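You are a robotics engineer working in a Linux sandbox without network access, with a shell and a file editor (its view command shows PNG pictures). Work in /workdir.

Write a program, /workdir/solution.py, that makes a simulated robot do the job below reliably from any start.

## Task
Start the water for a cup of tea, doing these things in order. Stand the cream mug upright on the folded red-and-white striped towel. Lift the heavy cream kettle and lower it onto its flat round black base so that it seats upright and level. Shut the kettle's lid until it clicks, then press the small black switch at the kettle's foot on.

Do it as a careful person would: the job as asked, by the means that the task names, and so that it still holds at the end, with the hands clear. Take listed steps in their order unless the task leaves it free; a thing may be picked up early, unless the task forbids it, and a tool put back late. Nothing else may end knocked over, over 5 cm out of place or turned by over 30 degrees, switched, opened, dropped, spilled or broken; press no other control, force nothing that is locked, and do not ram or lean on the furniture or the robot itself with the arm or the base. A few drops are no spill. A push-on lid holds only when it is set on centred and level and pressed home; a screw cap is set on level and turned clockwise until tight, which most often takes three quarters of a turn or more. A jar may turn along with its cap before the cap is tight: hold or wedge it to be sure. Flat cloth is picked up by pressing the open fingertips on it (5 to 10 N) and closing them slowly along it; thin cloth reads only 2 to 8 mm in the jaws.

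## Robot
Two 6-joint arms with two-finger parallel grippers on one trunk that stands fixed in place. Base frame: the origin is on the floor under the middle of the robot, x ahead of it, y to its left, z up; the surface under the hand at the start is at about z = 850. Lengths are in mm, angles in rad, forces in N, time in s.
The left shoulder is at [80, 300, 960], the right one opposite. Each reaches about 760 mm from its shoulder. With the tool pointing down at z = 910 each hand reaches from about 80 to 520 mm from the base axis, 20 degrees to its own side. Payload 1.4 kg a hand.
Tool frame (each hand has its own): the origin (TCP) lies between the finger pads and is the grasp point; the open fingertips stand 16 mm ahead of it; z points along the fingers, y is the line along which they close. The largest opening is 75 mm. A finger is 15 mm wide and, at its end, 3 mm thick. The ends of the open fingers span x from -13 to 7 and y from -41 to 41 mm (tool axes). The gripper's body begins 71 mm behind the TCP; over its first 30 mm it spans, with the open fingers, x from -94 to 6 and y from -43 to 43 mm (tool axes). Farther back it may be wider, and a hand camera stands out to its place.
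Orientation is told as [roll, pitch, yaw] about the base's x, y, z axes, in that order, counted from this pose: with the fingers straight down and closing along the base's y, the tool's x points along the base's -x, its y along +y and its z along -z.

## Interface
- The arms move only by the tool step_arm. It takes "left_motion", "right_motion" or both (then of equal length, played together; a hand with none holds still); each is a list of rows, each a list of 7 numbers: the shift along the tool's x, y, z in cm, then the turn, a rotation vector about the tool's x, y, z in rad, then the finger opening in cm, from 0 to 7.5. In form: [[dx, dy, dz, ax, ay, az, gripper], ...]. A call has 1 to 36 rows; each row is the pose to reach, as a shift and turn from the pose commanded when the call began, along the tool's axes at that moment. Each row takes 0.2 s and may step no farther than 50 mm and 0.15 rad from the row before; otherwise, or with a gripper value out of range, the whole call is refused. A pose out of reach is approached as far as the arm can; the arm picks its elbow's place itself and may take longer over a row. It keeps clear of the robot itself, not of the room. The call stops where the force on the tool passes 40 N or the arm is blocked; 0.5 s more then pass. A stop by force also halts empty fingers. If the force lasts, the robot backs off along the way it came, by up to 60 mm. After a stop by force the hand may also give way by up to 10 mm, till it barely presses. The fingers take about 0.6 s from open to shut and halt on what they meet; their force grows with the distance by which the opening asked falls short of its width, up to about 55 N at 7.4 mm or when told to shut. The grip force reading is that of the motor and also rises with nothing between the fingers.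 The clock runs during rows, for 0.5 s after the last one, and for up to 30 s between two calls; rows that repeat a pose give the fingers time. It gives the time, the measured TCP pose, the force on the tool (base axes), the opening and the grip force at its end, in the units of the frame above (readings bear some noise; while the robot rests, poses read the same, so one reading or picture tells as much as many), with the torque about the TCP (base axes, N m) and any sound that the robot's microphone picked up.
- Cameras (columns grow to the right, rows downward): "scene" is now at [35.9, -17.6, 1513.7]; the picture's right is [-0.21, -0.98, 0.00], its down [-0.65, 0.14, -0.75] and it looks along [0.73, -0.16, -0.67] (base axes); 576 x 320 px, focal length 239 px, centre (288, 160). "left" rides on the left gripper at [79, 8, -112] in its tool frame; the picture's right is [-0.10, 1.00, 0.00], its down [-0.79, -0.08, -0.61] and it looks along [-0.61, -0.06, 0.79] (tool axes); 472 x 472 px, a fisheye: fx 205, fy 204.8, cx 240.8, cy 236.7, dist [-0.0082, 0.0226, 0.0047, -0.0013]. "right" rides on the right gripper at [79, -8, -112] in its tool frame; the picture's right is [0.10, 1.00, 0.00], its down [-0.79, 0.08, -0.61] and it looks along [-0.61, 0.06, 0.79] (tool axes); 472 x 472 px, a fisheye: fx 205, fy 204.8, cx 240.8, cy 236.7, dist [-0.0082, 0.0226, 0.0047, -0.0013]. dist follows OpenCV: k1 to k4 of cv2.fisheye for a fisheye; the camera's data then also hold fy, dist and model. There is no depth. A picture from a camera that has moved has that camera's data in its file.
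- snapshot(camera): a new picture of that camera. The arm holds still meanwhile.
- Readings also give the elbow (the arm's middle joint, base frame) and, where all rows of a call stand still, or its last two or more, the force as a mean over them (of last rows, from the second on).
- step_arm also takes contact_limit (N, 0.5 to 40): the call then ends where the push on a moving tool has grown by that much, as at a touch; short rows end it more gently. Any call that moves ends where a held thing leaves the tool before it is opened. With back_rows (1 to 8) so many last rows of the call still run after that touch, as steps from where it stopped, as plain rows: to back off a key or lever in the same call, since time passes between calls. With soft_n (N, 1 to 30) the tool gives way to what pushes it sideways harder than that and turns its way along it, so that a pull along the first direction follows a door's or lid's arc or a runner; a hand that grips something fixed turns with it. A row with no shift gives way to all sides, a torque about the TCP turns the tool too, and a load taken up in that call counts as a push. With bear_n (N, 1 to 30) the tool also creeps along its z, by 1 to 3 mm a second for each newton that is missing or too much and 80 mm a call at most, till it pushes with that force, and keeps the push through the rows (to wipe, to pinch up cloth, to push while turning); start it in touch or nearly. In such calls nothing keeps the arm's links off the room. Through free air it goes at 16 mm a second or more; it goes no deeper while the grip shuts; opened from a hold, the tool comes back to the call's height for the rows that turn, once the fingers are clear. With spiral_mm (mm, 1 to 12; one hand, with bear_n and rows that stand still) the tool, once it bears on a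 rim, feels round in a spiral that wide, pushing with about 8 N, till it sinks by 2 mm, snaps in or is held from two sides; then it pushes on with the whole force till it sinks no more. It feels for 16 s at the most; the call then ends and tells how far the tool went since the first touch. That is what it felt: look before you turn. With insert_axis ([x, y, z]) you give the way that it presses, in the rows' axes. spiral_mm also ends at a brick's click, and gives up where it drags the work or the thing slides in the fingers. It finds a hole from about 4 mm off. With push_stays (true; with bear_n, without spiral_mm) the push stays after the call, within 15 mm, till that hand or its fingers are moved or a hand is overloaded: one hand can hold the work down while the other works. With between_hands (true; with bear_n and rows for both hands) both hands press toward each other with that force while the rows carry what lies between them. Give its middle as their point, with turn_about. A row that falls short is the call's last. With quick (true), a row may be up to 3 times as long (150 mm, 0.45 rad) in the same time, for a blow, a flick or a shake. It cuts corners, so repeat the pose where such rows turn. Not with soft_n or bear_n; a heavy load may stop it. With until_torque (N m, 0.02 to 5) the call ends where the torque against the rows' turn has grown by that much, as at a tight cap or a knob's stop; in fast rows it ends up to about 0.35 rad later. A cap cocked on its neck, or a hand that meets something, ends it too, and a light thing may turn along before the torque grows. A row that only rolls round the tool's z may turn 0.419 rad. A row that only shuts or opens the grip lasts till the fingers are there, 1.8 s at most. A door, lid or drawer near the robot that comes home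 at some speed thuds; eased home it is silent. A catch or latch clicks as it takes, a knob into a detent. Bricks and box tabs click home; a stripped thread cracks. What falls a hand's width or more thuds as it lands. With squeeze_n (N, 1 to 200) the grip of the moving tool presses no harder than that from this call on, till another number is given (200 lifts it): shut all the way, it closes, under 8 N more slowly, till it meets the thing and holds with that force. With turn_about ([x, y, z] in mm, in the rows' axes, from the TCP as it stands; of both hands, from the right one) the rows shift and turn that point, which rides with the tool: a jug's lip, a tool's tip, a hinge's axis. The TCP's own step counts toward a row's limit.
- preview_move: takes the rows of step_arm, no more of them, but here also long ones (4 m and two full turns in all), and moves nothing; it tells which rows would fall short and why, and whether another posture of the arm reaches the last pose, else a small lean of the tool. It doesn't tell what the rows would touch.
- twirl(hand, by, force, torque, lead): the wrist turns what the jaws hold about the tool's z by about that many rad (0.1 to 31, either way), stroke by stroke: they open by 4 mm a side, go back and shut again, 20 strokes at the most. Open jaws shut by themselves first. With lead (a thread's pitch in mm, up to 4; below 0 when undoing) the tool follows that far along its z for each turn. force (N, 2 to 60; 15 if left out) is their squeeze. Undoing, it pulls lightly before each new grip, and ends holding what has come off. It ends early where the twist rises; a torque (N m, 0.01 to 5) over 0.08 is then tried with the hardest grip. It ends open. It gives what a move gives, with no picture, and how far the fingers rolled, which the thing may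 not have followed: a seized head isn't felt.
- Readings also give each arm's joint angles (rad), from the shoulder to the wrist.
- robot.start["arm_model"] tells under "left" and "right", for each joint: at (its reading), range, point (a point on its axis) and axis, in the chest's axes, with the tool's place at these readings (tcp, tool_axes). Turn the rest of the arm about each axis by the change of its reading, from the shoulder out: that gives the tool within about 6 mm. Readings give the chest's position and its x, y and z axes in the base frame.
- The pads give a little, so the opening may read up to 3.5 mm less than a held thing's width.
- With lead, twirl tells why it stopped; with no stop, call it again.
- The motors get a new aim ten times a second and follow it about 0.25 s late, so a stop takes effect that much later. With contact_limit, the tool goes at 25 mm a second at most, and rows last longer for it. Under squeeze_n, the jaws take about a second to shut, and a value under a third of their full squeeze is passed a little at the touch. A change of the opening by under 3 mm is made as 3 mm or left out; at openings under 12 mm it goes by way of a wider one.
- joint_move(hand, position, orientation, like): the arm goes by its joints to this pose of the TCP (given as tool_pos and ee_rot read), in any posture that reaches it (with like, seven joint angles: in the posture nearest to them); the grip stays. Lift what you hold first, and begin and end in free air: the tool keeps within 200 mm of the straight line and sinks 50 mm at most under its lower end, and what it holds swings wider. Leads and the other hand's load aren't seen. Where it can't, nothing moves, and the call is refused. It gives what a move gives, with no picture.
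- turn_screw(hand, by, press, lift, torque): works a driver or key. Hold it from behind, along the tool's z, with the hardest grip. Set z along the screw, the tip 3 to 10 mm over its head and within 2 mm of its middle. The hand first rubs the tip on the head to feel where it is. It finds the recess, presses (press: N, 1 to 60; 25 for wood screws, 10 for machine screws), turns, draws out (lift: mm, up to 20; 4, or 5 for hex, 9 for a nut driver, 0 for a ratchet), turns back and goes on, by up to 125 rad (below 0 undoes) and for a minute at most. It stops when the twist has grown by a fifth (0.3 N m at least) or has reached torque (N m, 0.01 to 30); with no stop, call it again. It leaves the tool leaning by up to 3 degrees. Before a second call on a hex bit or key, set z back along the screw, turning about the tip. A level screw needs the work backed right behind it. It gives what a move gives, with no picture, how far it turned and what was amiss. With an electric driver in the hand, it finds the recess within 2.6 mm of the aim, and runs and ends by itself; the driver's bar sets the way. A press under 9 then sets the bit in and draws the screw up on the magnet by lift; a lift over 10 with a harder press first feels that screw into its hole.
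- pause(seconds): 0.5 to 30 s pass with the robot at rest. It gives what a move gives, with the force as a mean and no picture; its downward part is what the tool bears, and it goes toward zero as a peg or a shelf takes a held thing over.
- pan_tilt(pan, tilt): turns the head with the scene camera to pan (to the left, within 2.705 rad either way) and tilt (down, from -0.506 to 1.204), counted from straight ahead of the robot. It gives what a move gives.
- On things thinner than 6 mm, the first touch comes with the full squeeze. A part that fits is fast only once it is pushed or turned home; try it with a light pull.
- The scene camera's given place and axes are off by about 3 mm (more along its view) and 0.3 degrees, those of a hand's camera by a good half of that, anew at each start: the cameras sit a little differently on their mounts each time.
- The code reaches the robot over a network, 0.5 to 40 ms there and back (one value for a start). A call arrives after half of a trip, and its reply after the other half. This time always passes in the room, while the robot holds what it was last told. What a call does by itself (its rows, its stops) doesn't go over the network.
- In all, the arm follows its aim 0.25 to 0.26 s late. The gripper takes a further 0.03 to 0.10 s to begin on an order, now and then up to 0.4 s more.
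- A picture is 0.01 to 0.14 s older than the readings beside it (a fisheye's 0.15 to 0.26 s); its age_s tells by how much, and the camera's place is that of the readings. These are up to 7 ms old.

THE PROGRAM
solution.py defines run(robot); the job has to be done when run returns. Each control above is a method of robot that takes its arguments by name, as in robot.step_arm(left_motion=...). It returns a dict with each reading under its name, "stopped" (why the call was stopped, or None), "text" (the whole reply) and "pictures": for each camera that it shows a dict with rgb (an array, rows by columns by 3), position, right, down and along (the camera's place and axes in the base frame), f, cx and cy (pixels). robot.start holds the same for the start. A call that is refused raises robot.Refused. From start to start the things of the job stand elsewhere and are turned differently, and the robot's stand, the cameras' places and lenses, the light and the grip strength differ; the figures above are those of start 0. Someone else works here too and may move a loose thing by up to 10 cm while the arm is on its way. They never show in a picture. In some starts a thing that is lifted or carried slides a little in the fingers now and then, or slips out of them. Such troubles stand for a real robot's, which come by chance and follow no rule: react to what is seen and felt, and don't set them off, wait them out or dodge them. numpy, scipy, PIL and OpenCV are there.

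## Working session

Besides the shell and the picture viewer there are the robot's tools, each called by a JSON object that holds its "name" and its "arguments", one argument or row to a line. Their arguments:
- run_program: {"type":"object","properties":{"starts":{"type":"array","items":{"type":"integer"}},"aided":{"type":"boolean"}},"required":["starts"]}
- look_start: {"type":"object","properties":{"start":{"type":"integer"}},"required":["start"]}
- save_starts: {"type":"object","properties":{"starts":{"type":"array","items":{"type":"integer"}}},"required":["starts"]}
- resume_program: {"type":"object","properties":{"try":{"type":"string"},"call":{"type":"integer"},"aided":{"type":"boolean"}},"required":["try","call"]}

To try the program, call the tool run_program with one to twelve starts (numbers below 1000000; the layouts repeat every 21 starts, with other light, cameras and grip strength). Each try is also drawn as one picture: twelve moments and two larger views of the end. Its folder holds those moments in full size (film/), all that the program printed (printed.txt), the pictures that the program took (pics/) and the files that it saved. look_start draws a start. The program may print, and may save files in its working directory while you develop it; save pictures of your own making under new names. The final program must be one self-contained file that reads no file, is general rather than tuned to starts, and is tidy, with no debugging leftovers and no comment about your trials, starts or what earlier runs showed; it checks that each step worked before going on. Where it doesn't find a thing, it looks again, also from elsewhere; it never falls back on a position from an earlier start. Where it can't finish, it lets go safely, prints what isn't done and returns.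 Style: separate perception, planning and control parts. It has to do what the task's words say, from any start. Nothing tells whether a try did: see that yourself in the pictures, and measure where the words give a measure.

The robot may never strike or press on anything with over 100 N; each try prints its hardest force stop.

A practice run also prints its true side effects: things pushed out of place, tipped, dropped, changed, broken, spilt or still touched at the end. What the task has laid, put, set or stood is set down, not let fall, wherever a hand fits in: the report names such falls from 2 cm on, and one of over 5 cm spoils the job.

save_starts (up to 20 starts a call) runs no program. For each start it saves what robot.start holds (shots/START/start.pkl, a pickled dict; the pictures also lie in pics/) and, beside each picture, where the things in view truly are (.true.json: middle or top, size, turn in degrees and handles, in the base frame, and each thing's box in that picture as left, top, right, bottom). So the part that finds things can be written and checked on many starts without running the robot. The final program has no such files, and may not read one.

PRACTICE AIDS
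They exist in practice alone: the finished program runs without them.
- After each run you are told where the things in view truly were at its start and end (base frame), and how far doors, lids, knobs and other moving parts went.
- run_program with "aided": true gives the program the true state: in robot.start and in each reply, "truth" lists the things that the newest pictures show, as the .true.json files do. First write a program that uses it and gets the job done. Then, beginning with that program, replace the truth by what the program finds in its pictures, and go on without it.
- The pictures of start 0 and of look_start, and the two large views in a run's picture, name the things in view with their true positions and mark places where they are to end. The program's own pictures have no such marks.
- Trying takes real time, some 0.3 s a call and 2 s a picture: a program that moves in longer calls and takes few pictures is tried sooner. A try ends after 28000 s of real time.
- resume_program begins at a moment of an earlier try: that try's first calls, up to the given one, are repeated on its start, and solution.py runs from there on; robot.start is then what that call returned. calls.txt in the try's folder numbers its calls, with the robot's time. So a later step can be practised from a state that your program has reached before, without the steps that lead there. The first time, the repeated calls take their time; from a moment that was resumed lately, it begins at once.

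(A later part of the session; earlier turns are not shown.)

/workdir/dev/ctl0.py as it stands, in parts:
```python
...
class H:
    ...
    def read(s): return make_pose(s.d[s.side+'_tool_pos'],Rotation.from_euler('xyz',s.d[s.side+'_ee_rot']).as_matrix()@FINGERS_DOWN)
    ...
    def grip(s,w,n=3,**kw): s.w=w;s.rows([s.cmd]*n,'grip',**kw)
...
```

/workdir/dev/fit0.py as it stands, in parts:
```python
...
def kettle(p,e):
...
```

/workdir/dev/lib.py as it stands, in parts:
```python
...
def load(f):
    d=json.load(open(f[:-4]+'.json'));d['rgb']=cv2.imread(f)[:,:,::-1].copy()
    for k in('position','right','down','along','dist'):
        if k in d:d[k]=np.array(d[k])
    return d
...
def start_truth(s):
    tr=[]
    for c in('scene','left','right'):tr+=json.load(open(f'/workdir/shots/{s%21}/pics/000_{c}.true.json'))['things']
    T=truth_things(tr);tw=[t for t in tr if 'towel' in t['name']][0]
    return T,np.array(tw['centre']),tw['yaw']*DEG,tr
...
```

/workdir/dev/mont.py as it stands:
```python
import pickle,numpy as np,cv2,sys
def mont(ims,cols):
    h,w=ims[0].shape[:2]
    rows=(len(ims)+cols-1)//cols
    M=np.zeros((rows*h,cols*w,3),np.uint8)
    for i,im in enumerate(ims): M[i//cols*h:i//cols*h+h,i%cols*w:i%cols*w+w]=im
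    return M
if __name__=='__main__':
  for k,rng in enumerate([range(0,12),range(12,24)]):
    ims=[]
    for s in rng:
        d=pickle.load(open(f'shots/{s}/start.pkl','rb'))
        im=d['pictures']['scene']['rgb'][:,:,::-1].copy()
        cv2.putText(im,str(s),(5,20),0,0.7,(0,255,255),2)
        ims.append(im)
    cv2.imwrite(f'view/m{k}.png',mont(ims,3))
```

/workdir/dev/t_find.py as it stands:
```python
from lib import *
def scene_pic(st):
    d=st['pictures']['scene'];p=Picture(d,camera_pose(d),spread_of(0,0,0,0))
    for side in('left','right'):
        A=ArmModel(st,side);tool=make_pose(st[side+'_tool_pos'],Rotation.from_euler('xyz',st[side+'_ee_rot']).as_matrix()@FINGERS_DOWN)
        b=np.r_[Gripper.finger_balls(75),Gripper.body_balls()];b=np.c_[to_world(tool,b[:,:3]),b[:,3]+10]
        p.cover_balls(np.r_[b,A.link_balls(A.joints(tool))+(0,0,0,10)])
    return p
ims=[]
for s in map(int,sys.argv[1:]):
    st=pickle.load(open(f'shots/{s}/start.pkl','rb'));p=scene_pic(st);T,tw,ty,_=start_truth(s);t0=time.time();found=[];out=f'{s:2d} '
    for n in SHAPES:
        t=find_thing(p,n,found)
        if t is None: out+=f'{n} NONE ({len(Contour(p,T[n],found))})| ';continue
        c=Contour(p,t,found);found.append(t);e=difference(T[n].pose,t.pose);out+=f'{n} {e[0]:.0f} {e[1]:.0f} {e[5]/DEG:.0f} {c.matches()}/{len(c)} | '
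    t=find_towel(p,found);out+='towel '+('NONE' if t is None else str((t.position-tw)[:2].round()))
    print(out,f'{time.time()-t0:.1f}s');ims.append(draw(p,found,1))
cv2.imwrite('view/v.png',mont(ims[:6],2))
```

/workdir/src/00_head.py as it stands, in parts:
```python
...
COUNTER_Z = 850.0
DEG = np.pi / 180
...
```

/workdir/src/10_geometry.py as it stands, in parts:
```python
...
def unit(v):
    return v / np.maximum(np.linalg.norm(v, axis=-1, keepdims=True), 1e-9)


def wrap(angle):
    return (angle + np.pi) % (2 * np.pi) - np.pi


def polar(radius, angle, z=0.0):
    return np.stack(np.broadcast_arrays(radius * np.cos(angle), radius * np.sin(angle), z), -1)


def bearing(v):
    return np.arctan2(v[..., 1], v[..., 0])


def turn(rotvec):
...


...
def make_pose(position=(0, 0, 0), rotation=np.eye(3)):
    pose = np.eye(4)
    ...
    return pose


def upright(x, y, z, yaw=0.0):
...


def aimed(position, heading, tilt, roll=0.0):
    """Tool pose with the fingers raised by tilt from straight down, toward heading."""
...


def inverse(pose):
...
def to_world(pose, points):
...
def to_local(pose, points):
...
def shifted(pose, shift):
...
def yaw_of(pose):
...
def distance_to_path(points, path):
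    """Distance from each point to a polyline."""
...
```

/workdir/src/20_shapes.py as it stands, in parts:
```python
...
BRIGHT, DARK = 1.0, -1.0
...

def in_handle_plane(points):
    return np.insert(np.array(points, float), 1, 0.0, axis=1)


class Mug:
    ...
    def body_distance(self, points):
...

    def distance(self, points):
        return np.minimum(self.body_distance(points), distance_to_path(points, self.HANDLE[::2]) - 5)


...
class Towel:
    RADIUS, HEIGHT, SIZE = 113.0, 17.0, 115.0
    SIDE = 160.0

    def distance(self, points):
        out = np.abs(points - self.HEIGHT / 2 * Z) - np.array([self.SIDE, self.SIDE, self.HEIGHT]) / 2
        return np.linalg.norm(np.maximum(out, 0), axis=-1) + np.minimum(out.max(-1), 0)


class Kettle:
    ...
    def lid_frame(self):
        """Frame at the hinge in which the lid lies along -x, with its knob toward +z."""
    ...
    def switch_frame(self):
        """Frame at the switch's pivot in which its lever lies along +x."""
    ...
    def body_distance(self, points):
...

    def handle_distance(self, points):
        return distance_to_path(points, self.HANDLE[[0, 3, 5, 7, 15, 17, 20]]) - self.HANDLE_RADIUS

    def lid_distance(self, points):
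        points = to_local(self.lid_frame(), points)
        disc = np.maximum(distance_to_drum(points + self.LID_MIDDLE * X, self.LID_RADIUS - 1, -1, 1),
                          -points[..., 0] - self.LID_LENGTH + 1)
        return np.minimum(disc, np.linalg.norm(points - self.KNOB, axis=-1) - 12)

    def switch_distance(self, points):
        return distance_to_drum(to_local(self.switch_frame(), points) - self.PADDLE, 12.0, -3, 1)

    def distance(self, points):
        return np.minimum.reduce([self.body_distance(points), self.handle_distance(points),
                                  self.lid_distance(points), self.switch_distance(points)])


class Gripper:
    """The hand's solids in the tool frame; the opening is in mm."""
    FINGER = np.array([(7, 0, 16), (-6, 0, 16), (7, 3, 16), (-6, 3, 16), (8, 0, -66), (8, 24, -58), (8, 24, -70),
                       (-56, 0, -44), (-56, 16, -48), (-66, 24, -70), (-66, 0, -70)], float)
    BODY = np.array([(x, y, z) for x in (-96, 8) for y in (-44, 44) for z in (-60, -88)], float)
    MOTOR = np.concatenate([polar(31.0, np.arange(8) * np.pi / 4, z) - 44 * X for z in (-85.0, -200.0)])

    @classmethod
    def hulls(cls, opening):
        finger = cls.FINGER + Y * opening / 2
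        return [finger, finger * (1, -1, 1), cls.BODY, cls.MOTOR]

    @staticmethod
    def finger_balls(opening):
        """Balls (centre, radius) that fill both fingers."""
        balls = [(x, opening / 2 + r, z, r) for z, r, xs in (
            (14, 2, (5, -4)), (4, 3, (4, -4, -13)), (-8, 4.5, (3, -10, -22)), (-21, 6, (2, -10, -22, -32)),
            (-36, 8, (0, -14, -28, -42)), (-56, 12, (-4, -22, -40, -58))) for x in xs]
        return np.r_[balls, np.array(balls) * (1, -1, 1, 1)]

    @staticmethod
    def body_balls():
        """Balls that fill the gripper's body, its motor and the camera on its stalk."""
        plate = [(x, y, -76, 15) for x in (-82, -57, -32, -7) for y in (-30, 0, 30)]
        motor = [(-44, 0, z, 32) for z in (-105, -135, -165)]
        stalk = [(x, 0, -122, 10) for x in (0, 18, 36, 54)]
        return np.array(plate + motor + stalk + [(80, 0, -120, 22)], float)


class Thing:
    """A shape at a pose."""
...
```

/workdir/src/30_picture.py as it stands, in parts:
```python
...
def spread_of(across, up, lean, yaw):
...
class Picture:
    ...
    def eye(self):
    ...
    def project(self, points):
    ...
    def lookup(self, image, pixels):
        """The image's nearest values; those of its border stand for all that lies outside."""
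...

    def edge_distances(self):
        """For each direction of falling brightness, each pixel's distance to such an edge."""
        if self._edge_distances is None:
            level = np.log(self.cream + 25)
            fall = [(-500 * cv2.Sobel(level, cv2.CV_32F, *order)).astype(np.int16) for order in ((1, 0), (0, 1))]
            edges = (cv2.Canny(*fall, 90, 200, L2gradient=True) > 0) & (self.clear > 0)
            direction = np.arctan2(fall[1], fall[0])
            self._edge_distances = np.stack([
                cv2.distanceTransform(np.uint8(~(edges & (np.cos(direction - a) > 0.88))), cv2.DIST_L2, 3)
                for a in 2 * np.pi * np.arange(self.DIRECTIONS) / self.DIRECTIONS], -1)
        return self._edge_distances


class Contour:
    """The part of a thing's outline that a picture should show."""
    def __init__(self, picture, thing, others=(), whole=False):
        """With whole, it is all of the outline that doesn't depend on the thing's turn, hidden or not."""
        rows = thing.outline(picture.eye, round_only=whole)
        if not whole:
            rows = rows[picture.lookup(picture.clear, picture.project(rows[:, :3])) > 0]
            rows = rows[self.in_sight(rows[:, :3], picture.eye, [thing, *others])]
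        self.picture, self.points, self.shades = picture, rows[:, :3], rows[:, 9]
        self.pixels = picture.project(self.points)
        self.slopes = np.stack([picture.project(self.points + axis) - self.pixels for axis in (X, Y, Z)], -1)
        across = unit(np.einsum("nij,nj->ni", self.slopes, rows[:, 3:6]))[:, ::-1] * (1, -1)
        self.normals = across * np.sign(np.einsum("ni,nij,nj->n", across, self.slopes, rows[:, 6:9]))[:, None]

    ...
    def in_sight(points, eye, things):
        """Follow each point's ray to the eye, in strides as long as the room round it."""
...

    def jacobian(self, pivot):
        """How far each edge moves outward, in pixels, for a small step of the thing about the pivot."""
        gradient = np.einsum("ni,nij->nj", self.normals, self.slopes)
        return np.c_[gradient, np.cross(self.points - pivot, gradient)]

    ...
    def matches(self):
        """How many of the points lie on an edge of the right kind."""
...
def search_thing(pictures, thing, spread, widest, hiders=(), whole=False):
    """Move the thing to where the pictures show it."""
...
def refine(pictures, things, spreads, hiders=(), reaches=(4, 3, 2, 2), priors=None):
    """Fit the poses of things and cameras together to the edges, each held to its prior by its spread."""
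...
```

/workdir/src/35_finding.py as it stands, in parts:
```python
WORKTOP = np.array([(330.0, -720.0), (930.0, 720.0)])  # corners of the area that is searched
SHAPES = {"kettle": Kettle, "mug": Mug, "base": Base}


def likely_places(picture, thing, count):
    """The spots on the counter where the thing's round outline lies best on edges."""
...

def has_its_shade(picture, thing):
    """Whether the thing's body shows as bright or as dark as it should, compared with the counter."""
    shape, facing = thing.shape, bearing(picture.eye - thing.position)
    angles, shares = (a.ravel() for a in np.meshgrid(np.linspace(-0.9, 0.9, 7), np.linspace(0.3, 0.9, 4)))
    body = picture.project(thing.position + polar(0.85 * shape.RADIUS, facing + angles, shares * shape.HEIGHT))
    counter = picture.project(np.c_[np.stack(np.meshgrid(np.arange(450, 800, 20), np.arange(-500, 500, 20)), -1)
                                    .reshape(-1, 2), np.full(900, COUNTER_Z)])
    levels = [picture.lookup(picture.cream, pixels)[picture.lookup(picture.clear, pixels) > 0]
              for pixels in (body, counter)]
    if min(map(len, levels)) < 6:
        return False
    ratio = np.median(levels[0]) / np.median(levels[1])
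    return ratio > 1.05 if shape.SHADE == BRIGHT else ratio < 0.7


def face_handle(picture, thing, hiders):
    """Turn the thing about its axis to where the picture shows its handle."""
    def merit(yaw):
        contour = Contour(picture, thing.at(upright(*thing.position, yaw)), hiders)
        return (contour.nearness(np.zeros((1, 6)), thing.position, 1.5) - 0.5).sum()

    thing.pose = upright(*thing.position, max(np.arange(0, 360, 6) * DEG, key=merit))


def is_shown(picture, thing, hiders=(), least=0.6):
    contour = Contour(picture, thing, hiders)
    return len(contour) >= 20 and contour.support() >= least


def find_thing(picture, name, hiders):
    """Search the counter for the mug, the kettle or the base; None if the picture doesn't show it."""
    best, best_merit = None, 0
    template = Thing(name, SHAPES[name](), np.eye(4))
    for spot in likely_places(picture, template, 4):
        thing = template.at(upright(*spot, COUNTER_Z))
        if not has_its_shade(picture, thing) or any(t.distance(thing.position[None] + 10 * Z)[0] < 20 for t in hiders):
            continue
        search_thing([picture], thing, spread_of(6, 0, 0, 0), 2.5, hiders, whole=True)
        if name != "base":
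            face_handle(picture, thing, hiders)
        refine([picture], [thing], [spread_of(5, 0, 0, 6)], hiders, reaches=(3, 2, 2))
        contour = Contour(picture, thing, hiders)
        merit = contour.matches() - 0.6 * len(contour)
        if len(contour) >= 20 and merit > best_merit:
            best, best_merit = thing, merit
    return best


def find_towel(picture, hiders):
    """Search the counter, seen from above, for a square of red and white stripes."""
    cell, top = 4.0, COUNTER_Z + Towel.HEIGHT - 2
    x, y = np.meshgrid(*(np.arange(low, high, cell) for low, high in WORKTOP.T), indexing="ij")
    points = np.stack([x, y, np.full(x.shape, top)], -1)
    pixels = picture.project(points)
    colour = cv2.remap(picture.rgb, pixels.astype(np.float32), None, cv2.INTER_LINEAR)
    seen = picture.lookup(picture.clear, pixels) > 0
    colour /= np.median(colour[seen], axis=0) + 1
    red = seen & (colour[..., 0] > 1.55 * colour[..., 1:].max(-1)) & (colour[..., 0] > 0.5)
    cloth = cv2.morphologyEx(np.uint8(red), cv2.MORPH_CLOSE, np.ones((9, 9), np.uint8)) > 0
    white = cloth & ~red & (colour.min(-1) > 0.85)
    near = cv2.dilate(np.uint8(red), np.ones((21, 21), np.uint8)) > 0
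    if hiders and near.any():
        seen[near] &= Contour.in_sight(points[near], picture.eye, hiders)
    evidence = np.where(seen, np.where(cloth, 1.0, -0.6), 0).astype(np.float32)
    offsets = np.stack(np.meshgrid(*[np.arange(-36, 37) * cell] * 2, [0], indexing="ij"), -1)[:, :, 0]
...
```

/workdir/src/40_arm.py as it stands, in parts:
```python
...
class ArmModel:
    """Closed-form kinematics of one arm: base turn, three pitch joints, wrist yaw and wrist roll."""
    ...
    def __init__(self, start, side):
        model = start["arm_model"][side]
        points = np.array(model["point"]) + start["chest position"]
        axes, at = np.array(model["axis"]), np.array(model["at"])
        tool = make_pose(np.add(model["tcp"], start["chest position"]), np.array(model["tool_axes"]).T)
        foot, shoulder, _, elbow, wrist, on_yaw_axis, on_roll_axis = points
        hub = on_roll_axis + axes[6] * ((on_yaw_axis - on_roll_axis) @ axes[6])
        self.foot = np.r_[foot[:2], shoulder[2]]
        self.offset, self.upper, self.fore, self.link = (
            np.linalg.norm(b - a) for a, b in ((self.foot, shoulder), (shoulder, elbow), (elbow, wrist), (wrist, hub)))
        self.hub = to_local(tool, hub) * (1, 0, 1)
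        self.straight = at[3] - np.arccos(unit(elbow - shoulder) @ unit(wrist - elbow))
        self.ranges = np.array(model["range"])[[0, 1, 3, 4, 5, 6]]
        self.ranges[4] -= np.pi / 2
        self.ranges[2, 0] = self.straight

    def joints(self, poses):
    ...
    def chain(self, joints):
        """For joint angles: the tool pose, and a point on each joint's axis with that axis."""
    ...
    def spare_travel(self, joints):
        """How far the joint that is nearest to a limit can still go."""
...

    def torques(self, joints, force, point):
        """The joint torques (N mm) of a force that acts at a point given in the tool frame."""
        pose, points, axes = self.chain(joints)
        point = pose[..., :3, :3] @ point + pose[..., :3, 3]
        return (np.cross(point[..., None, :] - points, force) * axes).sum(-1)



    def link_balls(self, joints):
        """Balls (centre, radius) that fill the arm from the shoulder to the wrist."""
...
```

```bash
cd /workdir && grep "err" runs/009_start0/printed.txt | cut -c1-52 && python3 - <<'E'
s=open('src/20_shapes.py').read()
s=s.replace('''    def distance(self, points):
        return np.minimum(self.body_distance(points), distance_to_path(points, self.HANDLE[::2]) - 5)
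''','''    def handle_distance(self, points):
        return distance_to_path(points, self.HANDLE[::2]) - 5

    def distance(self, points):
        return np.minimum(self.body_distance(points), self.handle_distance(points))

    def skin(self):
        return np.r_[skin_of(self.PROFILE), self.HANDLE + 5 * X]
''')
s=s.replace('''def in_handle_plane(points):''','''def skin_of(profile):
    """Points all over a turned body."""
    return polar(profile[:, :1], np.arange(16) * np.pi / 8, profile[:, 1:]).reshape(-1, 3)


def in_handle_plane(points):''')
s=s.replace('''        return np.minimum.reduce([self.body_distance(points), self.handle_distance(points),
                                  self.lid_distance(points), self.switch_distance(points)])
''','''        return np.minimum.reduce([self.body_distance(points), self.handle_distance(points),
                                  self.lid_distance(points), self.switch_distance(points)])

    def skin(self):
        return np.r_[skin_of(self.PROFILE[::2]), self.HANDLE[::3] + 11 * X, to_world(self.switch_frame(), [(54, 0, 0)])]
''')
s=s.replace('''        return np.minimum(disc, np.linalg.norm(points - self.KNOB, axis=-1) - 12)
''','''        return np.minimum(disc, np.linalg.norm(points - self.KNOB, axis=-1) - 12)

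    def knob_distance(self, points):
        return np.linalg.norm(to_local(self.lid_frame(), points) - self.KNOB, axis=-1) - 12
''')
s=s.replace('''    @staticmethod
    def finger_balls''','''    @classmethod
    def balls(cls, pose, opening):
        balls = np.r_[cls.finger_balls(opening), cls.body_balls()]
        return np.c_[to_world(pose, balls[:, :3]), balls[:, 3]]

    @staticmethod
    def finger_balls''')
s=s.replace('''    def distance(self, points):
        """Signed distance of the points, exact only near the thing."""''','''    def part(self, name):
        """The distance function of one part, such as "handle"."""
        return lambda points: getattr(self.shape, name + "_distance")(to_local(self.pose, points))

    def distance(self, points):
        """Signed distance of the points, exact only near the thing."""''')
open('src/20_shapes.py','w').write(s)

s=open('src/35_finding.py').read()
a=s.index('def has_its_shade');b=s.index('def face_handle')
s=s[:a]+'''def has_its_shade(picture, thing, hiders):
    """Whether the thing's body shows as bright or as dark as it should, compared with the counter."""
    shape, facing = thing.shape, bearing(picture.eye - thing.position)
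    angles, shares = (a.ravel() for a in np.meshgrid(np.linspace(-1, 1, 9), np.linspace(0.3, 0.9, 5)))
    if shape.SHADE == BRIGHT:
        body = thing.position + polar(0.85 * shape.RADIUS, facing + angles, shares * shape.HEIGHT)
    else:
        body = thing.position + polar(0.9 * shape.RADIUS * shares, 2.8 * angles, shape.HEIGHT)
    counter = np.stack(np.meshgrid(np.arange(450, 800, 25), np.arange(-500, 500, 25), COUNTER_Z), -1).reshape(-1, 3)
    body, counter = (picture.lookup(picture.cream, picture.project(points[picture.shows(points, hiders)]))
                     for points in (body, counter))
    if min(len(body), len(counter)) < 8:
        return False
    if shape.SHADE == BRIGHT:
        return np.median(body) > 1.05 * np.median(counter)
    return np.percentile(body, 85) < 0.55 * np.median(counter)


'''+s[b:]
a=s.index('def is_shown')
s=s[:a]+'''def is_shown(picture, thing, hiders=(), least=0.6):
    """True or False; None if too little of the thing is in view to tell."""
    contour = Contour(picture, thing, hiders)
    return contour.support() >= least if len(contour) >= 20 else None


def find_thing(picture, name, others):
    """Search the counter for the mug, the kettle or the base; None if the picture doesn't show it."""
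    best, best_merit = None, 0
    template = Thing(name, SHAPES[name](), np.eye(4))
    for spot in likely_places(picture, template, 5):
        thing = template.at(upright(*spot, COUNTER_Z))
        stand_on_support(picture, thing, others)
        if not has_its_shade(picture, thing, others):
            continue
        search_thing([picture], thing, spread_of(6, 0, 0, 0), 2.5, others, whole=True)
        if name != "base":
            face_handle(picture, thing, others)
        refine([picture], [thing], [spread_of(5, 0, 0, 6)], others, reaches=(3, 2, 2))
        contour = Contour(picture, thing, others)
        merit = contour.matches() - 0.7 * len(contour)
        if len(contour) >= 25 and merit > best_merit:
            best, best_merit = thing, merit
    return best


def stand_on_support(picture, thing, others):
    """Slide the mug or the kettle along its line of sight up onto the towel or the base, if that lies there."""
    for support in others:
        if SUPPORTS.get(thing.name) == support.name:
            ray = picture.eye - thing.position
            raised = shifted(thing.pose, ray * (COUNTER_Z + support.shape.SEAT - thing.position[2]) / ray[2])
            if support.distance(raised[None, :3, 3] - 8 * Z)[0] < 0:
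                thing.pose = raised


def towel_evidence(picture, points, hiders):
    """For a grid of points: which are in view, which show striped cloth, and which its white stripes."""
    pixels = picture.project(points)
    colour = cv2.remap(picture.rgb, pixels.astype(np.float32), None, cv2.INTER_LINEAR)
    seen = picture.lookup(picture.clear, pixels) > 0
    if not seen.any():
        return seen, seen, seen
    colour /= np.median(picture.rgb[picture.clear > 0], axis=0) + 1
    red = seen & (colour[..., 0] > 1.6 * colour[..., 1:].max(-1)) & (colour[..., 0] > 0.3)
    cloth = cv2.morphologyEx(np.uint8(red), cv2.MORPH_CLOSE, np.ones((9, 9), np.uint8)) > 0
    near = cv2.dilate(np.uint8(red), np.ones((41, 41), np.uint8)) > 0
    seen[near] = picture.shows(points[near], hiders)
    return seen, cloth & seen, cloth & seen & ~red & (colour.min(-1) > 0.7)


def find_towel(pictures, hiders, expected=None):
    """Search the counter, seen from above, for a square of red and white stripes."""
    cell = 4.0
    x, y = np.meshgrid(*(np.arange(low, high, cell) for low, high in WORKTOP.T), indexing="ij")
    points = np.stack([x, y, np.full(x.shape, COUNTER_Z + 0.6 * Towel.HEIGHT)], -1)
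    seen, cloth, white = np.any([towel_evidence(picture, points, hiders) for picture in pictures], axis=0)
    evidence = 1.6 * cloth - 0.6 * seen
    pull = 0 if expected is None else np.minimum(np.linalg.norm(points - expected.position, axis=-1), 100) / 2000
    offsets = np.stack(np.meshgrid(*[np.arange(-36, 37) * cell] * 2, [0], indexing="ij"), -1)[:, :, 0]
    best, best_merit = None, 0.3
    for yaw in np.arange(0, 90, 7.5) * DEG:
        out = np.abs(offsets @ turn(yaw * Z)).max(-1) - Towel.SIDE / 2
        inside, rim = np.float32(out < 0), np.float32((out > 0) & (out < 24))
        sums = [cv2.filter2D(np.float32(image), -1, kernel / inside.sum(), borderType=cv2.BORDER_CONSTANT)
                for image, kernel in ((evidence, inside), (cloth, rim), (white, inside))]
        merit = (sums[0] - sums[1] - pull) * (sums[2] > 0.12 * sums[0])
        at = np.unravel_index(merit.argmax(), merit.shape)
        if merit[at] > best_merit:
            best, best_merit = Thing("towel", Towel(), upright(x[at], y[at], COUNTER_Z, yaw)), merit[at]
    return best


def lamp_is_lit(picture, kettle):
    """Whether the switch glows blue, as it does while the kettle heats."""
    frame = kettle.pose @ kettle.shape.switch_frame()
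    patch = np.stack(np.meshgrid(np.arange(24, 56), np.arange(-14, 15), 1), -1).reshape(-1, 3)
    colour = picture.lookup(picture.rgb, picture.project(to_world(frame, patch)))
    colour /= np.median(picture.rgb[picture.clear > 0], axis=0) + 1
    return np.mean(colour[:, 2] > 1.35 * colour[:, 0] + 0.08) > 0.06


'''
s=s.replace('''SHAPES = {"kettle": Kettle, "mug": Mug, "base": Base}
''','''SHAPES = {"kettle": Kettle, "mug": Mug, "base": Base}
SUPPORTS = {"mug": "towel", "kettle": "base"}
''').replace("(930.0, 720.0)","(900.0, 720.0)")
open('src/35_finding.py','w').write(s)

s=open('src/20_shapes.py').read()
s=s.replace("    SIDE = 160.0\n","    SIDE, SEAT = 160.0, 17.0\n")
open('src/20_shapes.py','w').write(s)

s=open('src/30_picture.py').read()
a=s.index('    @staticmethod\n    def in_sight');b=s.index('    def jacobian')
s=s[:a]+s[b:]
s=s.replace('''            rows = rows[picture.lookup(picture.clear, picture.project(rows[:, :3])) > 0]
            rows = rows[self.in_sight(rows[:, :3], picture.eye, [thing, *others])]
''','''            rows = rows[picture.shows(rows[:, :3], [thing, *others])]
''')
s=s.replace('''    def edge_distances(self):''','''    def shows(self, points, hiders):
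        """Which points are in view. Each ray is followed to the eye, in strides as long as the room round it."""
        seen = self.lookup(self.clear, self.project(points)) > 0
        ray, length = unit(self.eye - points), np.linalg.norm(self.eye - points, axis=1)
        gone = np.full(len(points), 7.0)
        for _ in range(14):
            going = np.flatnonzero(seen & (gone < length))
            if not len(going) or not hiders:
                break
            room = np.min([t.distance(points[going] + gone[going, None] * ray[going]) for t in hiders], axis=0)
            seen[going] = room > -1.2
            gone[going] += np.maximum(room, 0.35 * gone[going].clip(10, 40))
        return seen

    def edge_distances(self):''')
open('src/30_picture.py','w').write(s)

s=open('src/40_arm.py').read()
s=s.replace("        self.ranges[2, 0] = self.straight\n","        self.ranges[2, 0] = self.straight + 8 * DEG\n")
s=s.replace('''    def torques(self, joints, force, point):
        """The joint torques (N mm) of a force that acts at a point given in the tool frame."""''','''    def deflection(self, joints, force, point):
        """How far the soft joints must be led to exert a force at a point given in the tool frame."""''')
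s=s.replace("return (np.cross(point[..., None, :] - points, force) * axes).sum(-1)","return (np.cross(point[..., None, :] - points, force[..., None, :]) * axes).sum(-1) / self.STIFFNESS")
open('src/40_arm.py','w').write(s)
E
sed -i 's/find_towel(p,found)/find_towel([p],found)/' dev/t_find.py; python3 dev/t_find.py 0 2 3 6 7 12 16 20 27 28 33 | cut -c1-130
cat > src/45_plans.py <<'E'
class Planner:
    """Chooses grips, carries, routes and presses for one arm. An obstacle is a distance function."""
    SIDESTEPS = sorted(((a, b) for a in range(-200, 201, 40) for b in range(-200, 201, 40) if a * b >= 0),
                       key=lambda steps: np.hypot(*steps))

    def __init__(self, arm):
        self.arm = arm

    def heading_to(self, point):
        return bearing(point - self.arm.foot)

    def strain(self, poses, force=np.zeros(3), point=np.zeros(3)):
        """For each pose: about 1 in an easy posture, more near a joint's limit, infinite beyond it."""
        joints = self.arm.joints(poses)
        spare = np.minimum(self.arm.spare_travel(joints),
                           self.arm.spare_travel(joints + self.arm.deflection(joints, force, point)))
        return np.where(spare > 3 * DEG, (20 * DEG / np.maximum(spare, DEG)) ** 2 + (joints[..., 4] / 0.6) ** 2, np.inf)

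    @staticmethod
    def room_of(poses, balls, obstacles):
        """For each pose: the least distance from balls in its frame to the obstacles and the counter."""
        centres = balls[:, :3] @ np.swapaxes(poses[..., :3, :3], -1, -2) + poses[..., None, :3, 3]
        return (np.min([distance(centres) for distance in obstacles], axis=0) - balls[:, 3]).min(-1)

    def room(self, poses, opening, obstacles, finger_obstacles=None):
        """For each pose: the least room round the arm, counting the fingers' twice as they need less."""
        poses = np.asarray(poses)
        links = self.arm.link_balls(self.arm.joints(poses))
        finger_obstacles = obstacles if finger_obstacles is None else finger_obstacles
        return np.minimum.reduce([
            self.room_of(poses, Gripper.body_balls(), [*obstacles, over_counter]),
            2 * self.room_of(poses, Gripper.finger_balls(opening), [*finger_obstacles, over_counter]),
            np.min([distance(links[..., :3]) for distance in [*obstacles, over_counter]], axis=0).min(-1)
            - self.arm.LINK_RADIUS])

    def cost(self, paths, opening, obstacles, finger_obstacles=None):
        """For each path of a few poses: how awkward and tight its worst pose is; infinite if it can't be done."""
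        costs = self.strain(paths).max(-1)
        within = np.isfinite(costs)
        if within.any():
            room = self.room(paths[within], opening, obstacles, finger_obstacles).min(-1)
            costs[within] += np.where(room > 6, (25 / np.maximum(room, 1)) ** 2, np.inf)
        return costs

    def route(self, start, end, opening, obstacles):
        """Poses of a clear way for the empty hand, joint by joint and over the things if need be; or None."""
        need = np.minimum(30, self.room([start, end], opening, obstacles) - 4)
        best, best_shortfall = None, 12
        for first, last, back in ((0, 0, 0), (0, 70, 0), (70, 0, 0), (70, 70, 0), (0, 0, 90), (70, 70, 90),
                                  (150, 150, 0), (150, 150, 120), (250, 250, 120)):
            vias = [shifted(pose, up * Z - polar(back, self.heading_to(pose[:3, 3])))
                    for pose, up in ((start, first), (end, last))]
            corners = self.arm.joints([start, *vias, end])
            joints = np.concatenate([np.linspace(a, b, 2 + int(np.abs(b - a).max() / (3 * DEG)))[1:]
                                     for a, b in zip(corners, corners[1:])])
            poses = self.arm.chain(joints)[0]
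            if self.arm.spare_travel(corners[1:]).min() < 0 and (first or last or back):
                continue
            shortfall = np.max(np.linspace(*need, len(poses)) - self.room(poses, opening, obstacles))
            if shortfall <= 0:
                return poses
            if shortfall < best_shortfall:
                best, best_shortfall = poses, shortfall
        return best

    def mug_grips(self, mug):
        """Pinches of the rim, one finger inside the mug, each with the way in from above."""
        for heading in self.heading_to(mug.position) + np.array([-30, -15, 0, 15, 30]) * DEG:
            for side in (1, -1):
                at_rim = heading + side * np.pi / 2
                for tilt in np.array([25, 35, 45, 52, 58]) * DEG:
                    pose = aimed(mug.position + polar(35.0, at_rim, Mug.HEIGHT - 15) + polar(9.0, heading),
                                 heading, tilt)
                    stations = [shifted(pose, 120 * Z - polar(70.0, heading)), shifted(pose, 55 * Z), pose]
                    yield Grip(mug, stations, 36.0, (4, 19), ((tilt - 40 * DEG) / (14 * DEG)) ** 2, ["handle"])

    def kettle_grips(self, kettle):
        """Deep grips of the handle's upright bar, each with the level way in from behind."""
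        for askew in np.arange(-75, 76, 15) * DEG:
            heading = yaw_of(kettle.pose) + np.pi + askew
            for tilt, height in ((55, 104), (64, 108), (72, 112), (80, 120)):
                pose = aimed(to_world(kettle.pose, (124.7, 0, height)), heading, tilt * DEG) @ make_pose((15, 0, 20))
                stations = [shifted(pose, 45 * Z - polar(170.0, heading)), shifted(pose, -polar(75.0, heading)), pose]
                cost = ((abs(askew) - 60 * DEG) / (45 * DEG)) ** 2 + ((tilt - 68) / 14) ** 2
                yield Grip(kettle, stations, 48.0, (14, 28), cost, ["body", "handle", "lid", "switch"])

    def transfer(self, thing, goals, goal_costs, obstacles):
        """The best grip with which to take the thing to one of the goal poses: (cost, grip, goal), or None."""
        grips = list(self.mug_grips(thing) if thing.name == "mug" else self.kettle_grips(thing))
        stations = np.array([grip.stations for grip in grips])

        def costs_at(pose, which):
            there = thing.at(pose)
            costs = self.cost(pose @ stations[which], grips[0].opening, [*obstacles, there.distance],
                              [*obstacles, *map(there.part, grips[0].parts)])
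            for k in np.flatnonzero(np.isfinite(costs)):
                held = stations[which[k], -1]
                costs[k] += self.strain(shifted(pose @ held, 20 * Z), thing.shape.WEIGHT * Z,
                                        to_local(held, thing.shape.MASS_CENTRE)) / 4
            return costs

        picks = costs_at(thing.pose, np.arange(len(grips))) + [grip.cost for grip in grips]
        which = np.flatnonzero(np.isfinite(picks))
        if not len(which):
            return None
        totals = np.array([costs_at(goal, which) + picks[which] + extra for goal, extra in zip(goals, goal_costs)])
        goal, k = np.unravel_index(totals.argmin(), totals.shape)
        return (totals[goal, k], grips[which[k]], goals[goal]) if np.isfinite(totals[goal, k]) else None

    def carry(self, thing, goal, hold, tall, flat):
        """Tool poses that take the held thing round the tall things and low over the flat ones; or None."""
        share = np.linspace(0, 1, 25)
        way, swing = goal[:3, 3] - thing.position, wrap(yaw_of(goal) - yaw_of(thing.pose))
        skin = np.c_[thing.shape.skin(), np.zeros(len(thing.shape.skin()))]
        best, best_room = None, 8
        for first, second in self.SIDESTEPS:
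            aside = np.polyval(np.polyfit([0, 1 / 3, 2 / 3, 1], [0, first, second, 0], 3), share)
            spots = thing.position + share[:, None] * way + aside[:, None] * unit(np.cross(Z, way))
            spots[:, 2] = carrying_height(thing, spots, flat)
            poses = np.array([upright(*spot, yaw_of(thing.pose) + swing * s) for spot, s in zip(spots, share)])
            tools = poses @ inverse(hold)
            if self.arm.spare_travel(self.arm.joints(tools)).min() < 0:
                continue
            room = np.minimum(self.room(tools, 20.0, tall), self.room_of(poses, skin, tall))
            eased = np.where(room >= min(room[0], room[-1]) - 2, room + 22 * np.abs(2 * share - 1) ** 4, room).min()
            if eased >= 28:
                return tools
            if eased > best_room:
                best, best_room = tools, eased
        return best

    def lid_push(self, kettle, obstacles):
        """The shut fingers' way behind the open lid and along its arc: (cost, poses), or None."""
        angles = np.r_[Kettle.LID_OPEN, np.linspace(Kettle.LID_OPEN, 0, 8)]
        offsets = np.r_[40, np.full(7, 6), 0]
        frames = [kettle.pose @ Kettle(angle).lid_frame() for angle in angles]
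        paths, costs = [], []
        for heading in self.heading_to(kettle.position) + np.arange(-45, 46, 15) * DEG:
            for tilt in (50, 60, 68, 76):
                for side in (28, -28):
                    path = [aimed(to_world(frame, (-80, side, offset)), heading, tilt * DEG) @ make_pose(-Gripper.TIP)
                            for frame, offset in zip(frames, offsets)]
                    paths.append([shifted(path[0], -polar(90.0, heading)), *path, shifted(path[-1], 50 * Z)])
                    costs.append(((tilt - 62) / 16) ** 2)
        paths, shut = np.array(paths), Thing("kettle", Kettle(lid=0.0), kettle.pose)
        costs = costs + self.cost(paths[:, :2], 0.0, [*obstacles, kettle.distance])
        costs += self.cost(paths[:, [3, 6, 9, 10]], 0.0, [*obstacles, shut.distance], [*obstacles, shut.part("knob")])
        return (costs.min(), paths[costs.argmin()]) if np.isfinite(costs.min()) else None

    def switch_press(self, kettle, obstacles):
        """The shut fingers' way down onto the switch, ending where it is on: (cost, poses), or None."""
        off, on = (to_world(kettle.pose @ Kettle(switch=a).switch_frame(), (40, 0, 1)) for a in (0, Kettle.SWITCH_TRAVEL))
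        paths, costs = [], []
        for heading in self.heading_to(off) + np.arange(-45, 46, 15) * DEG:
            for tilt in (35, 43, 50, 56, 62):
                for roll in (0, 35, -35):
                    pose = aimed(off, heading, tilt * DEG, roll * DEG) @ make_pose(-Gripper.TIP)
                    paths.append([shifted(pose, 110 * Z - polar(60.0, heading)), shifted(pose, 35 * Z),
                                  shifted(pose, 12 * Z), shifted(pose, on - off)])
                    costs.append(((tilt - 45) / 15) ** 2 + (roll / 30) ** 2)
        paths = np.array(paths)
        costs = costs + self.cost(paths, 0.0, [*obstacles, kettle.distance], [kettle.part("body"), kettle.part("handle")])
        return (costs.min(), paths[costs.argmin()]) if np.isfinite(costs.min()) else None

    def rest_pose(self):
        """Beside the work, out of the head's view of it."""
        heading = np.sign(self.arm.foot[1]) * 45 * DEG
        return aimed(self.arm.foot * (1, 1, 0) + polar(300.0, heading, COUNTER_Z + 220), heading, 35 * DEG)

    def watch_pose(self, spots):
        """From its own side of these spots, the hand's camera looks across at them."""
        side = np.sign(self.arm.foot[1])
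        y = side * np.clip(max(side * spot[1] for spot in spots) + 330, 150, 520)
        position = np.array([360.0, y, COUNTER_Z + 230])
        ahead = self.heading_to(position)
        return aimed(position, ahead + np.clip(wrap(bearing(np.mean(spots, 0) - position) - ahead), -0.9, 0.9), 60 * DEG)


class Grip:
    """A way to hold a thing. Its stations are tool poses in the thing's frame: far off, near, and holding."""

    def __init__(self, thing, stations, opening, widths, cost, parts):
        self.stations = inverse(thing.pose) @ np.array(stations)
        self.opening, self.widths, self.cost = opening, widths, cost
        self.parts = parts  # those that the open fingers must clear


def over_counter(points):
    return points[..., 2] - COUNTER_Z


def carrying_height(thing, spots, flat):
    """Just above whatever lies under these spots, so that a thing that slips has little way to fall."""
    heights = [np.interp(np.linalg.norm((spots - t.position)[:, :2], axis=1) - t.shape.RADIUS - thing.shape.RADIUS,
                         (15, 70), (t.shape.HEIGHT + 15, 20)) for t in flat]
    return COUNTER_Z + np.max([np.full(len(spots), 20.0), *heights], axis=0)


E
sed -i 's/^    FINGER = np.array(\[(7, 0, 16)/    TIP = np.array([7.0, 0, 16])  # the lowest edge of the shut fingers\n&/' src/20_shapes.py
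sed -i 's/the least distance from balls in its frame to the obstacles and the counter/the least distance from balls in its frame to the obstacles/' src/45_plans.py
cat > dev/t_plan.py <<'E'
from lib import *
def desc(A,P):
    q=np.degrees(A.joints(P));return f"h{bearing(P[:3,2])/DEG:.0f} t{np.degrees(np.arccos(-P[2,2])):.0f} el{q[2]:.0f} wy{q[4]:.0f}"
for s in map(int,sys.argv[1:]):
    st=pickle.load(open(f'shots/{s}/start.pkl','rb'));T,tw,ty,_=start_truth(s);t0=time.time();out=f'{s:2d} '
    P={k:Planner(ArmModel(st,k)) for k in('left','right')};m,k,b=T['mug'],T['kettle'],T['base'];towel=Thing('towel',Towel(),upright(*tw[:2],850,ty))
    yaws=np.arange(-90,91,15)*DEG
    for side in P:
        r=P[side].transfer(m,[upright(*tw[:2],867,yaw_of(m.pose)+y) for y in yaws],(yaws/1.5)**2,[k.distance,b.distance,towel.distance])
        if r:
            c=P[side].carry(m,r[2],inverse(r[1].stations[-1]),[k.distance],[b,towel])
            out+=f"M{side[0]} {r[0]:.1f} {desc(P[side].arm,m.pose@r[1].stations[-1])} {'carry%.0f'%c[:,0,3].min() if c is not None else 'NOCARRY'}| "
    m=m.at(upright(*tw[:2],867));R=P['right'];yaws=np.arange(-240,-59,15)*DEG;goals=[upright(*b.position[:2],867,y) for y in yaws];ex=[]
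    for g in goals:
        a=R.lid_push(k.at(g),[]);c=R.switch_press(k.at(g),[b.distance]);ex.append((a[0]+c[0])/2 if a and c else np.inf)
    r=R.transfer(k,goals,ex,[m.distance,b.distance,towel.distance])
    if r:
        G=r[1].stations[-1];c=R.carry(k,r[2],inverse(G),[m.distance],[b,towel]);kk=k.at(r[2])
        a=R.lid_push(kk,[]);w=R.switch_press(kk,[b.distance])
        out+=f"K {r[0]:.1f} phi{bearing(-G[:3,2])/DEG:.0f} {desc(R.arm,k.pose@G)} > y{yaw_of(r[2])/DEG:.0f} {desc(R.arm,r[2]@G)} {'ok' if c is not None else 'NOCARRY'}| L {a[0]:.1f} {desc(R.arm,a[1][-2])}| S {w[0]:.1f} {desc(R.arm,w[1][-1])}"
    else: out+='K NONE '+str(np.round(ex,1))
    print(out,f'{time.time()-t0:.0f}s')
E
python3 dev/t_plan.py $(seq 0 20)
```

```text
  look err [-0.3 -0.8 -8.2] [0.1 2.  2.2] [(0, 0), (
  look err [ 3.1 -2.7 -7.9] [0.3 1.7 2. ] [(3, 3), (
  look err [ 1.3 -5.6 -7.3] [0.1 1.2 1.8] [(0, 0), (
  held err [ 1.8  1.5 -3.4] [-1.2  1.2  2.7] kettle 
  held err [ 3.6  2.8 -9.2] [-1.3  2.5  3.9] kettle 
  held err [  3.7   4.8 -12.7] [-0.9  2.4  4.5] kett
  held err [  3.8   0.2 -17.9] [-0.3  2.7  2.8] kett
  held err [  0.1   3.3 -13.4] [1.7 1.7 1.6] kettle 
  held err [ -2.    3.8 -12.2] [1.4 1.4 1.3] kettle 
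  held err [  3.6   3.5 -13.8] [0.8 2.2 2.5] kettle 
  held err [-4.9 10.  -3.2] [0.7 1.4 2.7] kettle [ 7
  held err [ 0.9  5.2 -7.2] [0.3 1.5 2. ] kettle [ 7
  held err [-4.1  9.4  1.7] [0.5 0.4 1.9] kettle [ 7
  look err [-8.1  6.9  5.8] [-0.5  4.1  3.1] [(69, 1
 0 kettle 7 6 0 155/161 | mug 8 2 2 62/66 | base 11 4 0 34/34 | towel [-9. -8.] 2.8s
 2 kettle 3 4 0 145/161 | mug 5 2 3 62/67 | base 5 3 0 28/31 | towel [-13.   7.] 2.3s
 3 kettle 1 2 -1 145/152 | mug 2 2 -3 63/67 | base -1 4 0 33/36 | towel [-4. -4.] 3.4s
 6 kettle -2 -1 -0 145/161 | mug 1 -3 -2 65/67 | base NONE (18)| towel [-8. -5.] 2.9s
 7 kettle 2 -2 -0 157/160 | mug 0 -1 -0 46/46 | base NONE (0)| towel [-4.  0.] 1.3s
12 kettle 13 -3 0 153/159 | mug 9 -4 2 64/65 | base NONE (14)| towel [5. 1.] 2.1s
16 kettle 1 6 0 148/161 | mug 4 5 2 58/61 | base 3 5 0 56/58 | towel [-10.  22.] 3.2s
20 kettle 3 -0 -1 150/161 | mug 3 -3 -91 44/45 | base 2 -0 0 28/30 | towel [-3.  6.] 2.5s
27 kettle 8 2 -1 144/161 | mug 8 1 -2 66/67 | base NONE (20)| towel [4. 3.] 1.8s
28 kettle 1 1 -0 155/161 | mug 3 1 0 43/43 | base NONE (0)| towel [-4.  0.] 2.4s
33 kettle 5 -0 0 152/159 | mug 5 -0 2 62/65 | base NONE (13)| towel [-3. -7.] 2.0s
 0 Ml 3.6 h-34 t52 el63 wy11 carry495| Mr 3.5 h18 t52 el123 wy5 carry487| K 6.1 phi-75 h20 t80 el91 wy17 > y-120 h-15 t80 el92 wy4 ok| L 2.4 h-8 t76 el76 wy-3| S 0.7 h-9 t50 el97 wy-0 1s
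 1 Ml 2.8 h-23 t45 el61 wy9 carry459| K 19.0 phi-15 h2 t80 el45 wy-49 > y-105 h60 t80 el61 wy58 ok| L 4.4 h21 t76 el56 wy-3| S 0.7 h22 t50 el84 wy0 1s
 2 Ml 2.6 h-46 t45 el61 wy3 carry448| Mr 26.0 h38 t58 el128 wy12 carry452| K 5.9 phi-75 h11 t80 el73 wy-3 > y-120 h-15 t80 el121 wy2 ok| L 2.2 h-4 t60 el79 wy-3| S 0.7 h-5 t50 el123 wy-0 1s
 3 Ml 3.0 h-32 t45 el59 wy9 carry483| K 7.1 phi30 h34 t72 el93 wy5 > y150 h-0 t72 el118 wy-1 ok| L 2.2 h-5 t68 el66 wy4| S 3.1 h-25 t56 el68 wy-30 1s
 4 Ml 2.0 h-22 t35 el104 wy3 carry445| K 6.0 phi-60 h37 t80 el54 wy5 > y-105 h15 t80 el105 wy7 ok| L 2.6 h20 t76 el80 wy-4| S 0.7 h21 t50 el103 wy0 1s
 5 Ml 3.4 h-59 t45 el58 wy-9 carry424| K 5.9 phi-75 h33 t80 el63 wy2 > y-105 h0 t80 el96 wy-7 ok| L 2.8 h16 t76 el74 wy-3| S 0.7 h16 t50 el97 wy0 1s
 6 Ml 2.2 h-33 t45 el72 wy9 carry472| Mr 4.3 h25 t52 el124 wy-5 carry439| K 6.3 phi-75 h16 t80 el105 wy7 > y-120 h-15 t80 el111 wy11 ok| L 2.2 h-11 t68 el88 wy-3| S 0.7 h-14 t50 el118 wy-0 1s
 7 Ml 19.4 h-41 t58 el47 wy12 carry470| K 5.9 phi-75 h4 t80 el87 wy-7 > y-120 h-15 t80 el106 wy10 ok| L 2.3 h-11 t76 el94 wy-3| S 0.7 h-14 t50 el112 wy-0 1s
 8 Ml 2.4 h-34 t45 el68 wy9 carry471| K 7.7 phi-75 h30 t72 el56 wy16 > y-120 h-15 t72 el120 wy-4 ok| L 2.2 h1 t60 el80 wy-4| S 0.7 h1 t50 el124 wy0 1s
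 9 Ml 6.2 h-32 t58 el56 wy12 carry480| K 5.8 phi-60 h26 t80 el82 wy-1 > y-120 h0 t80 el112 wy-8 ok| L 2.4 h15 t68 el65 wy-4| S 0.7 h18 t50 el103 wy0 1s
10 K NONE [inf inf inf inf inf inf inf inf inf inf inf inf inf] 1s
11 Ml 2.0 h-25 t35 el97 wy3 carry459| K 5.8 phi-60 h32 t80 el64 wy4 > y-120 h0 t80 el106 wy-8 ok| L 2.6 h15 t76 el72 wy-4| S 0.7 h18 t50 el96 wy0 1s
12 Ml 7.2 h-33 t58 el51 wy12 carry508| K 6.1 phi-60 h14 t72 el95 wy6 > y-150 h-30 t72 el117 wy-10 ok| L 2.0 h-13 t68 el77 wy-4| S 0.8 h-9 t50 el112 wy0 1s
13 Ml 5.6 h-38 t58 el64 wy12 carry383| K 8.0 phi45 h33 t72 el101 wy-12 > y165 h30 t72 el111 wy18 ok| L 2.5 h10 t76 el72 wy4| S 3.2 h-10 t56 el57 wy-29 1s
14 K 7.5 phi30 h33 t72 el102 wy2 > y165 h15 t72 el110 wy9 ok| L 3.0 h4 t76 el65 wy4| S 3.0 h-17 t56 el57 wy-29 1s
15 Ml 4.2 h-36 t52 el58 wy11 carry482| Mr 6.2 h30 t58 el136 wy12 carry444| K 6.2 phi-75 h12 t80 el102 wy12 > y-120 h-15 t80 el98 wy11 ok| L 2.3 h-12 t76 el88 wy-3| S 0.7 h-15 t50 el106 wy-0 1s
16 Ml 2.1 h-46 t45 el80 wy3 carry421| K 6.0 phi-75 h12 t80 el102 wy-6 > y-105 h-0 t80 el106 wy8 ok| L 2.3 h6 t76 el93 wy-4| S 0.7 h4 t50 el112 wy-0 1s
17 Ml 10.6 h-31 t58 el48 wy12 carry469| K 6.8 phi-30 h17 t72 el85 wy-16 > y-150 h-0 t72 el109 wy-5 ok| L 3.0 h9 t76 el64 wy-4| S 1.2 h1 t50 el84 wy-14 1s
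18 Ml 2.0 h-28 t45 el107 wy4 carry460| K 6.3 phi-45 h33 t72 el76 wy9 > y-135 h0 t72 el134 wy4 ok| L 1.8 h7 t68 el96 wy-5| S 0.9 h12 t50 el127 wy0 1s
19 Ml 5.6 h-33 t58 el62 wy12 carry522| K 6.3 phi-75 h26 t80 el74 wy18 > y-120 h-15 t80 el100 wy-4 ok| L 2.7 h-1 t76 el80 wy-3| S 0.7 h-1 t50 el101 wy-0 1s
20 Mr 7.2 h18 t58 el129 wy12 carry495| K 6.8 phi-75 h18 t80 el56 wy23 > y-135 h-30 t80 el113 wy2 ok| L 2.3 h-19 t68 el85 wy-4| S 0.7 h-21 t50 el116 wy-0 1s
```

```bash
cd /workdir && python3 - <<'E'
s=open('src/45_plans.py').read()
s=s.replace("for tilt in (50, 60, 68, 76):","for tilt in (50, 60, 68, 76, 82):")
s=s.replace('''                    path = [aimed(to_world(frame, (-80, side, offset)), heading, tilt * DEG) @ make_pose(-Gripper.TIP)
                            for frame, offset in zip(frames, offsets)]
''','''                    path = [aimed(to_world(frame, (-lever, side, offset)), heading, tilt * DEG) @ make_pose(-Gripper.TIP)
                            for frame, lever, offset in zip(frames, levers, offsets)]
''').replace("        offsets = np.r_[40, np.full(7, 6), 0]\n","        levers, offsets = np.r_[55, np.linspace(55, 80, 8)], np.r_[40, np.full(7, 6), 0]\n")
s=s.replace("for tilt in (35, 43, 50, 56, 62):\n                for roll in (0, 35, -35):","for tilt in (35, 43, 50, 56, 62, 68):\n                for roll in (0, 35, -35, 60, -60):").replace("(roll / 30) ** 2","(roll / 40) ** 2")
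open('src/45_plans.py','w').write(s)
E
cat > /tmp/t.py <<'E'
import sys;sys.path.insert(0,'dev')
from lib import *
for s in (10,1):
    st=pickle.load(open(f'shots/{s}/start.pkl','rb'));T,tw,ty,_=start_truth(s);m,k,b=T['mug'],T['kettle'],T['base'];print(b.position,k.position,yaw_of(k.pose)/DEG)
    for side in('right','left'):
        R=Planner(ArmModel(st,side));yaws=np.arange(-240,-59,15)*DEG;goals=[upright(*b.position[:2],867,y) for y in yaws]
        print(side,'lid',np.array([(R.lid_push(k.at(g),[]) or [np.inf])[0] for g in goals]));print(side,'sw ',np.array([(R.switch_press(k.at(g),[b.distance]) or [np.inf])[0] for g in goals]))
s=0;st=pickle.load(open(f'shots/{s}/start.pkl','rb'));T,tw,ty,_=start_truth(s);k=T['kettle'];R=Planner(ArmModel(st,'right'))
for g in list(R.kettle_grips(k))[:8]:
    P=k.pose@g.stations;print(round(g.cost,1),R.strain(P),R.room(P,48,[k.distance]),np.degrees(R.arm.joints(P[-1])),R.strain(P[-1],14*Z,to_local(g.stations[-1],Kettle.MASS_CENTRE)).round(1))
E
python3 /tmp/t.py
```

```text
[ 785. -155.  850.] [743.8  53.3 850. ] -161.0
right lid [31.2  inf  inf  inf  inf  inf  inf  inf  inf  inf  9.5  inf  inf]
right sw  [inf inf inf inf 4.7 2.8 2.  1.3 0.9 0.9 1.  1.8 2.1]
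left lid [inf inf inf inf inf inf inf inf inf inf inf inf inf]
left sw  [ inf  inf  inf  inf 17.6  6.7  6.5  7.   inf  inf  inf  inf  inf]
[712. -53. 850.] [678.1 198.2 850. ] -163.0
right lid [ 3.5  3.3  4.4  3.6  4.7 11.3  6.5  4.3  3.6  4.1  3.2  3.8  5. ]
right sw  [inf inf inf inf 4.7 2.4 1.8 1.1 0.9 0.7 0.7 0.9 1.2]
left lid [inf inf inf inf inf inf inf inf inf inf inf inf inf]
left sw  [inf 8.2 4.1 2.1 1.7 1.  0.9 0.9 1.4 2.  2.9 4.8 7.9]
1.0 [0.4 0.3 0.4] [68.1 29.5 -6.6] [ 3.9 46.7 65.2 14.2 13.1  9.4] 0.4
0.2 [0.5 0.3 0.3] [68.1 38.1  5.7] [ 3.4 42.7 77.7 -3.4 14.8  7.4] 0.3
0.2 [0.7 0.4 0.3] [68.1 30.6 16.4] [  3.1  41.3  85.8 -18.3  16.1   5.4] 0.4
0.8 [0.8 0.5 0.4] [66.8 21.8 21.8] [  2.8  41.1  91.5 -32.1  17.    3.1] 0.5
0.9 [1.3 0.9 0.9] [68.1 46.  -0.6] [ 1.3 50.8 56.9 22.4 27.1 21. ] 1.0
0.1 [1.7 1.2 1. ] [68.1 44.5 10.1] [ 0.3 46.2 70.5  3.9 30.8 16.9] 1.0
0.1 [2.1 1.4 1.1] [68.1 30.6 18.8] [ -0.4  44.5  79.3 -12.   33.4  12.4] 1.1
0.7 [2.4 1.6 1.2] [66.8 21.8 21.8] [ -1.   44.2  85.3 -27.2  35.4   7.2] 1.2
```

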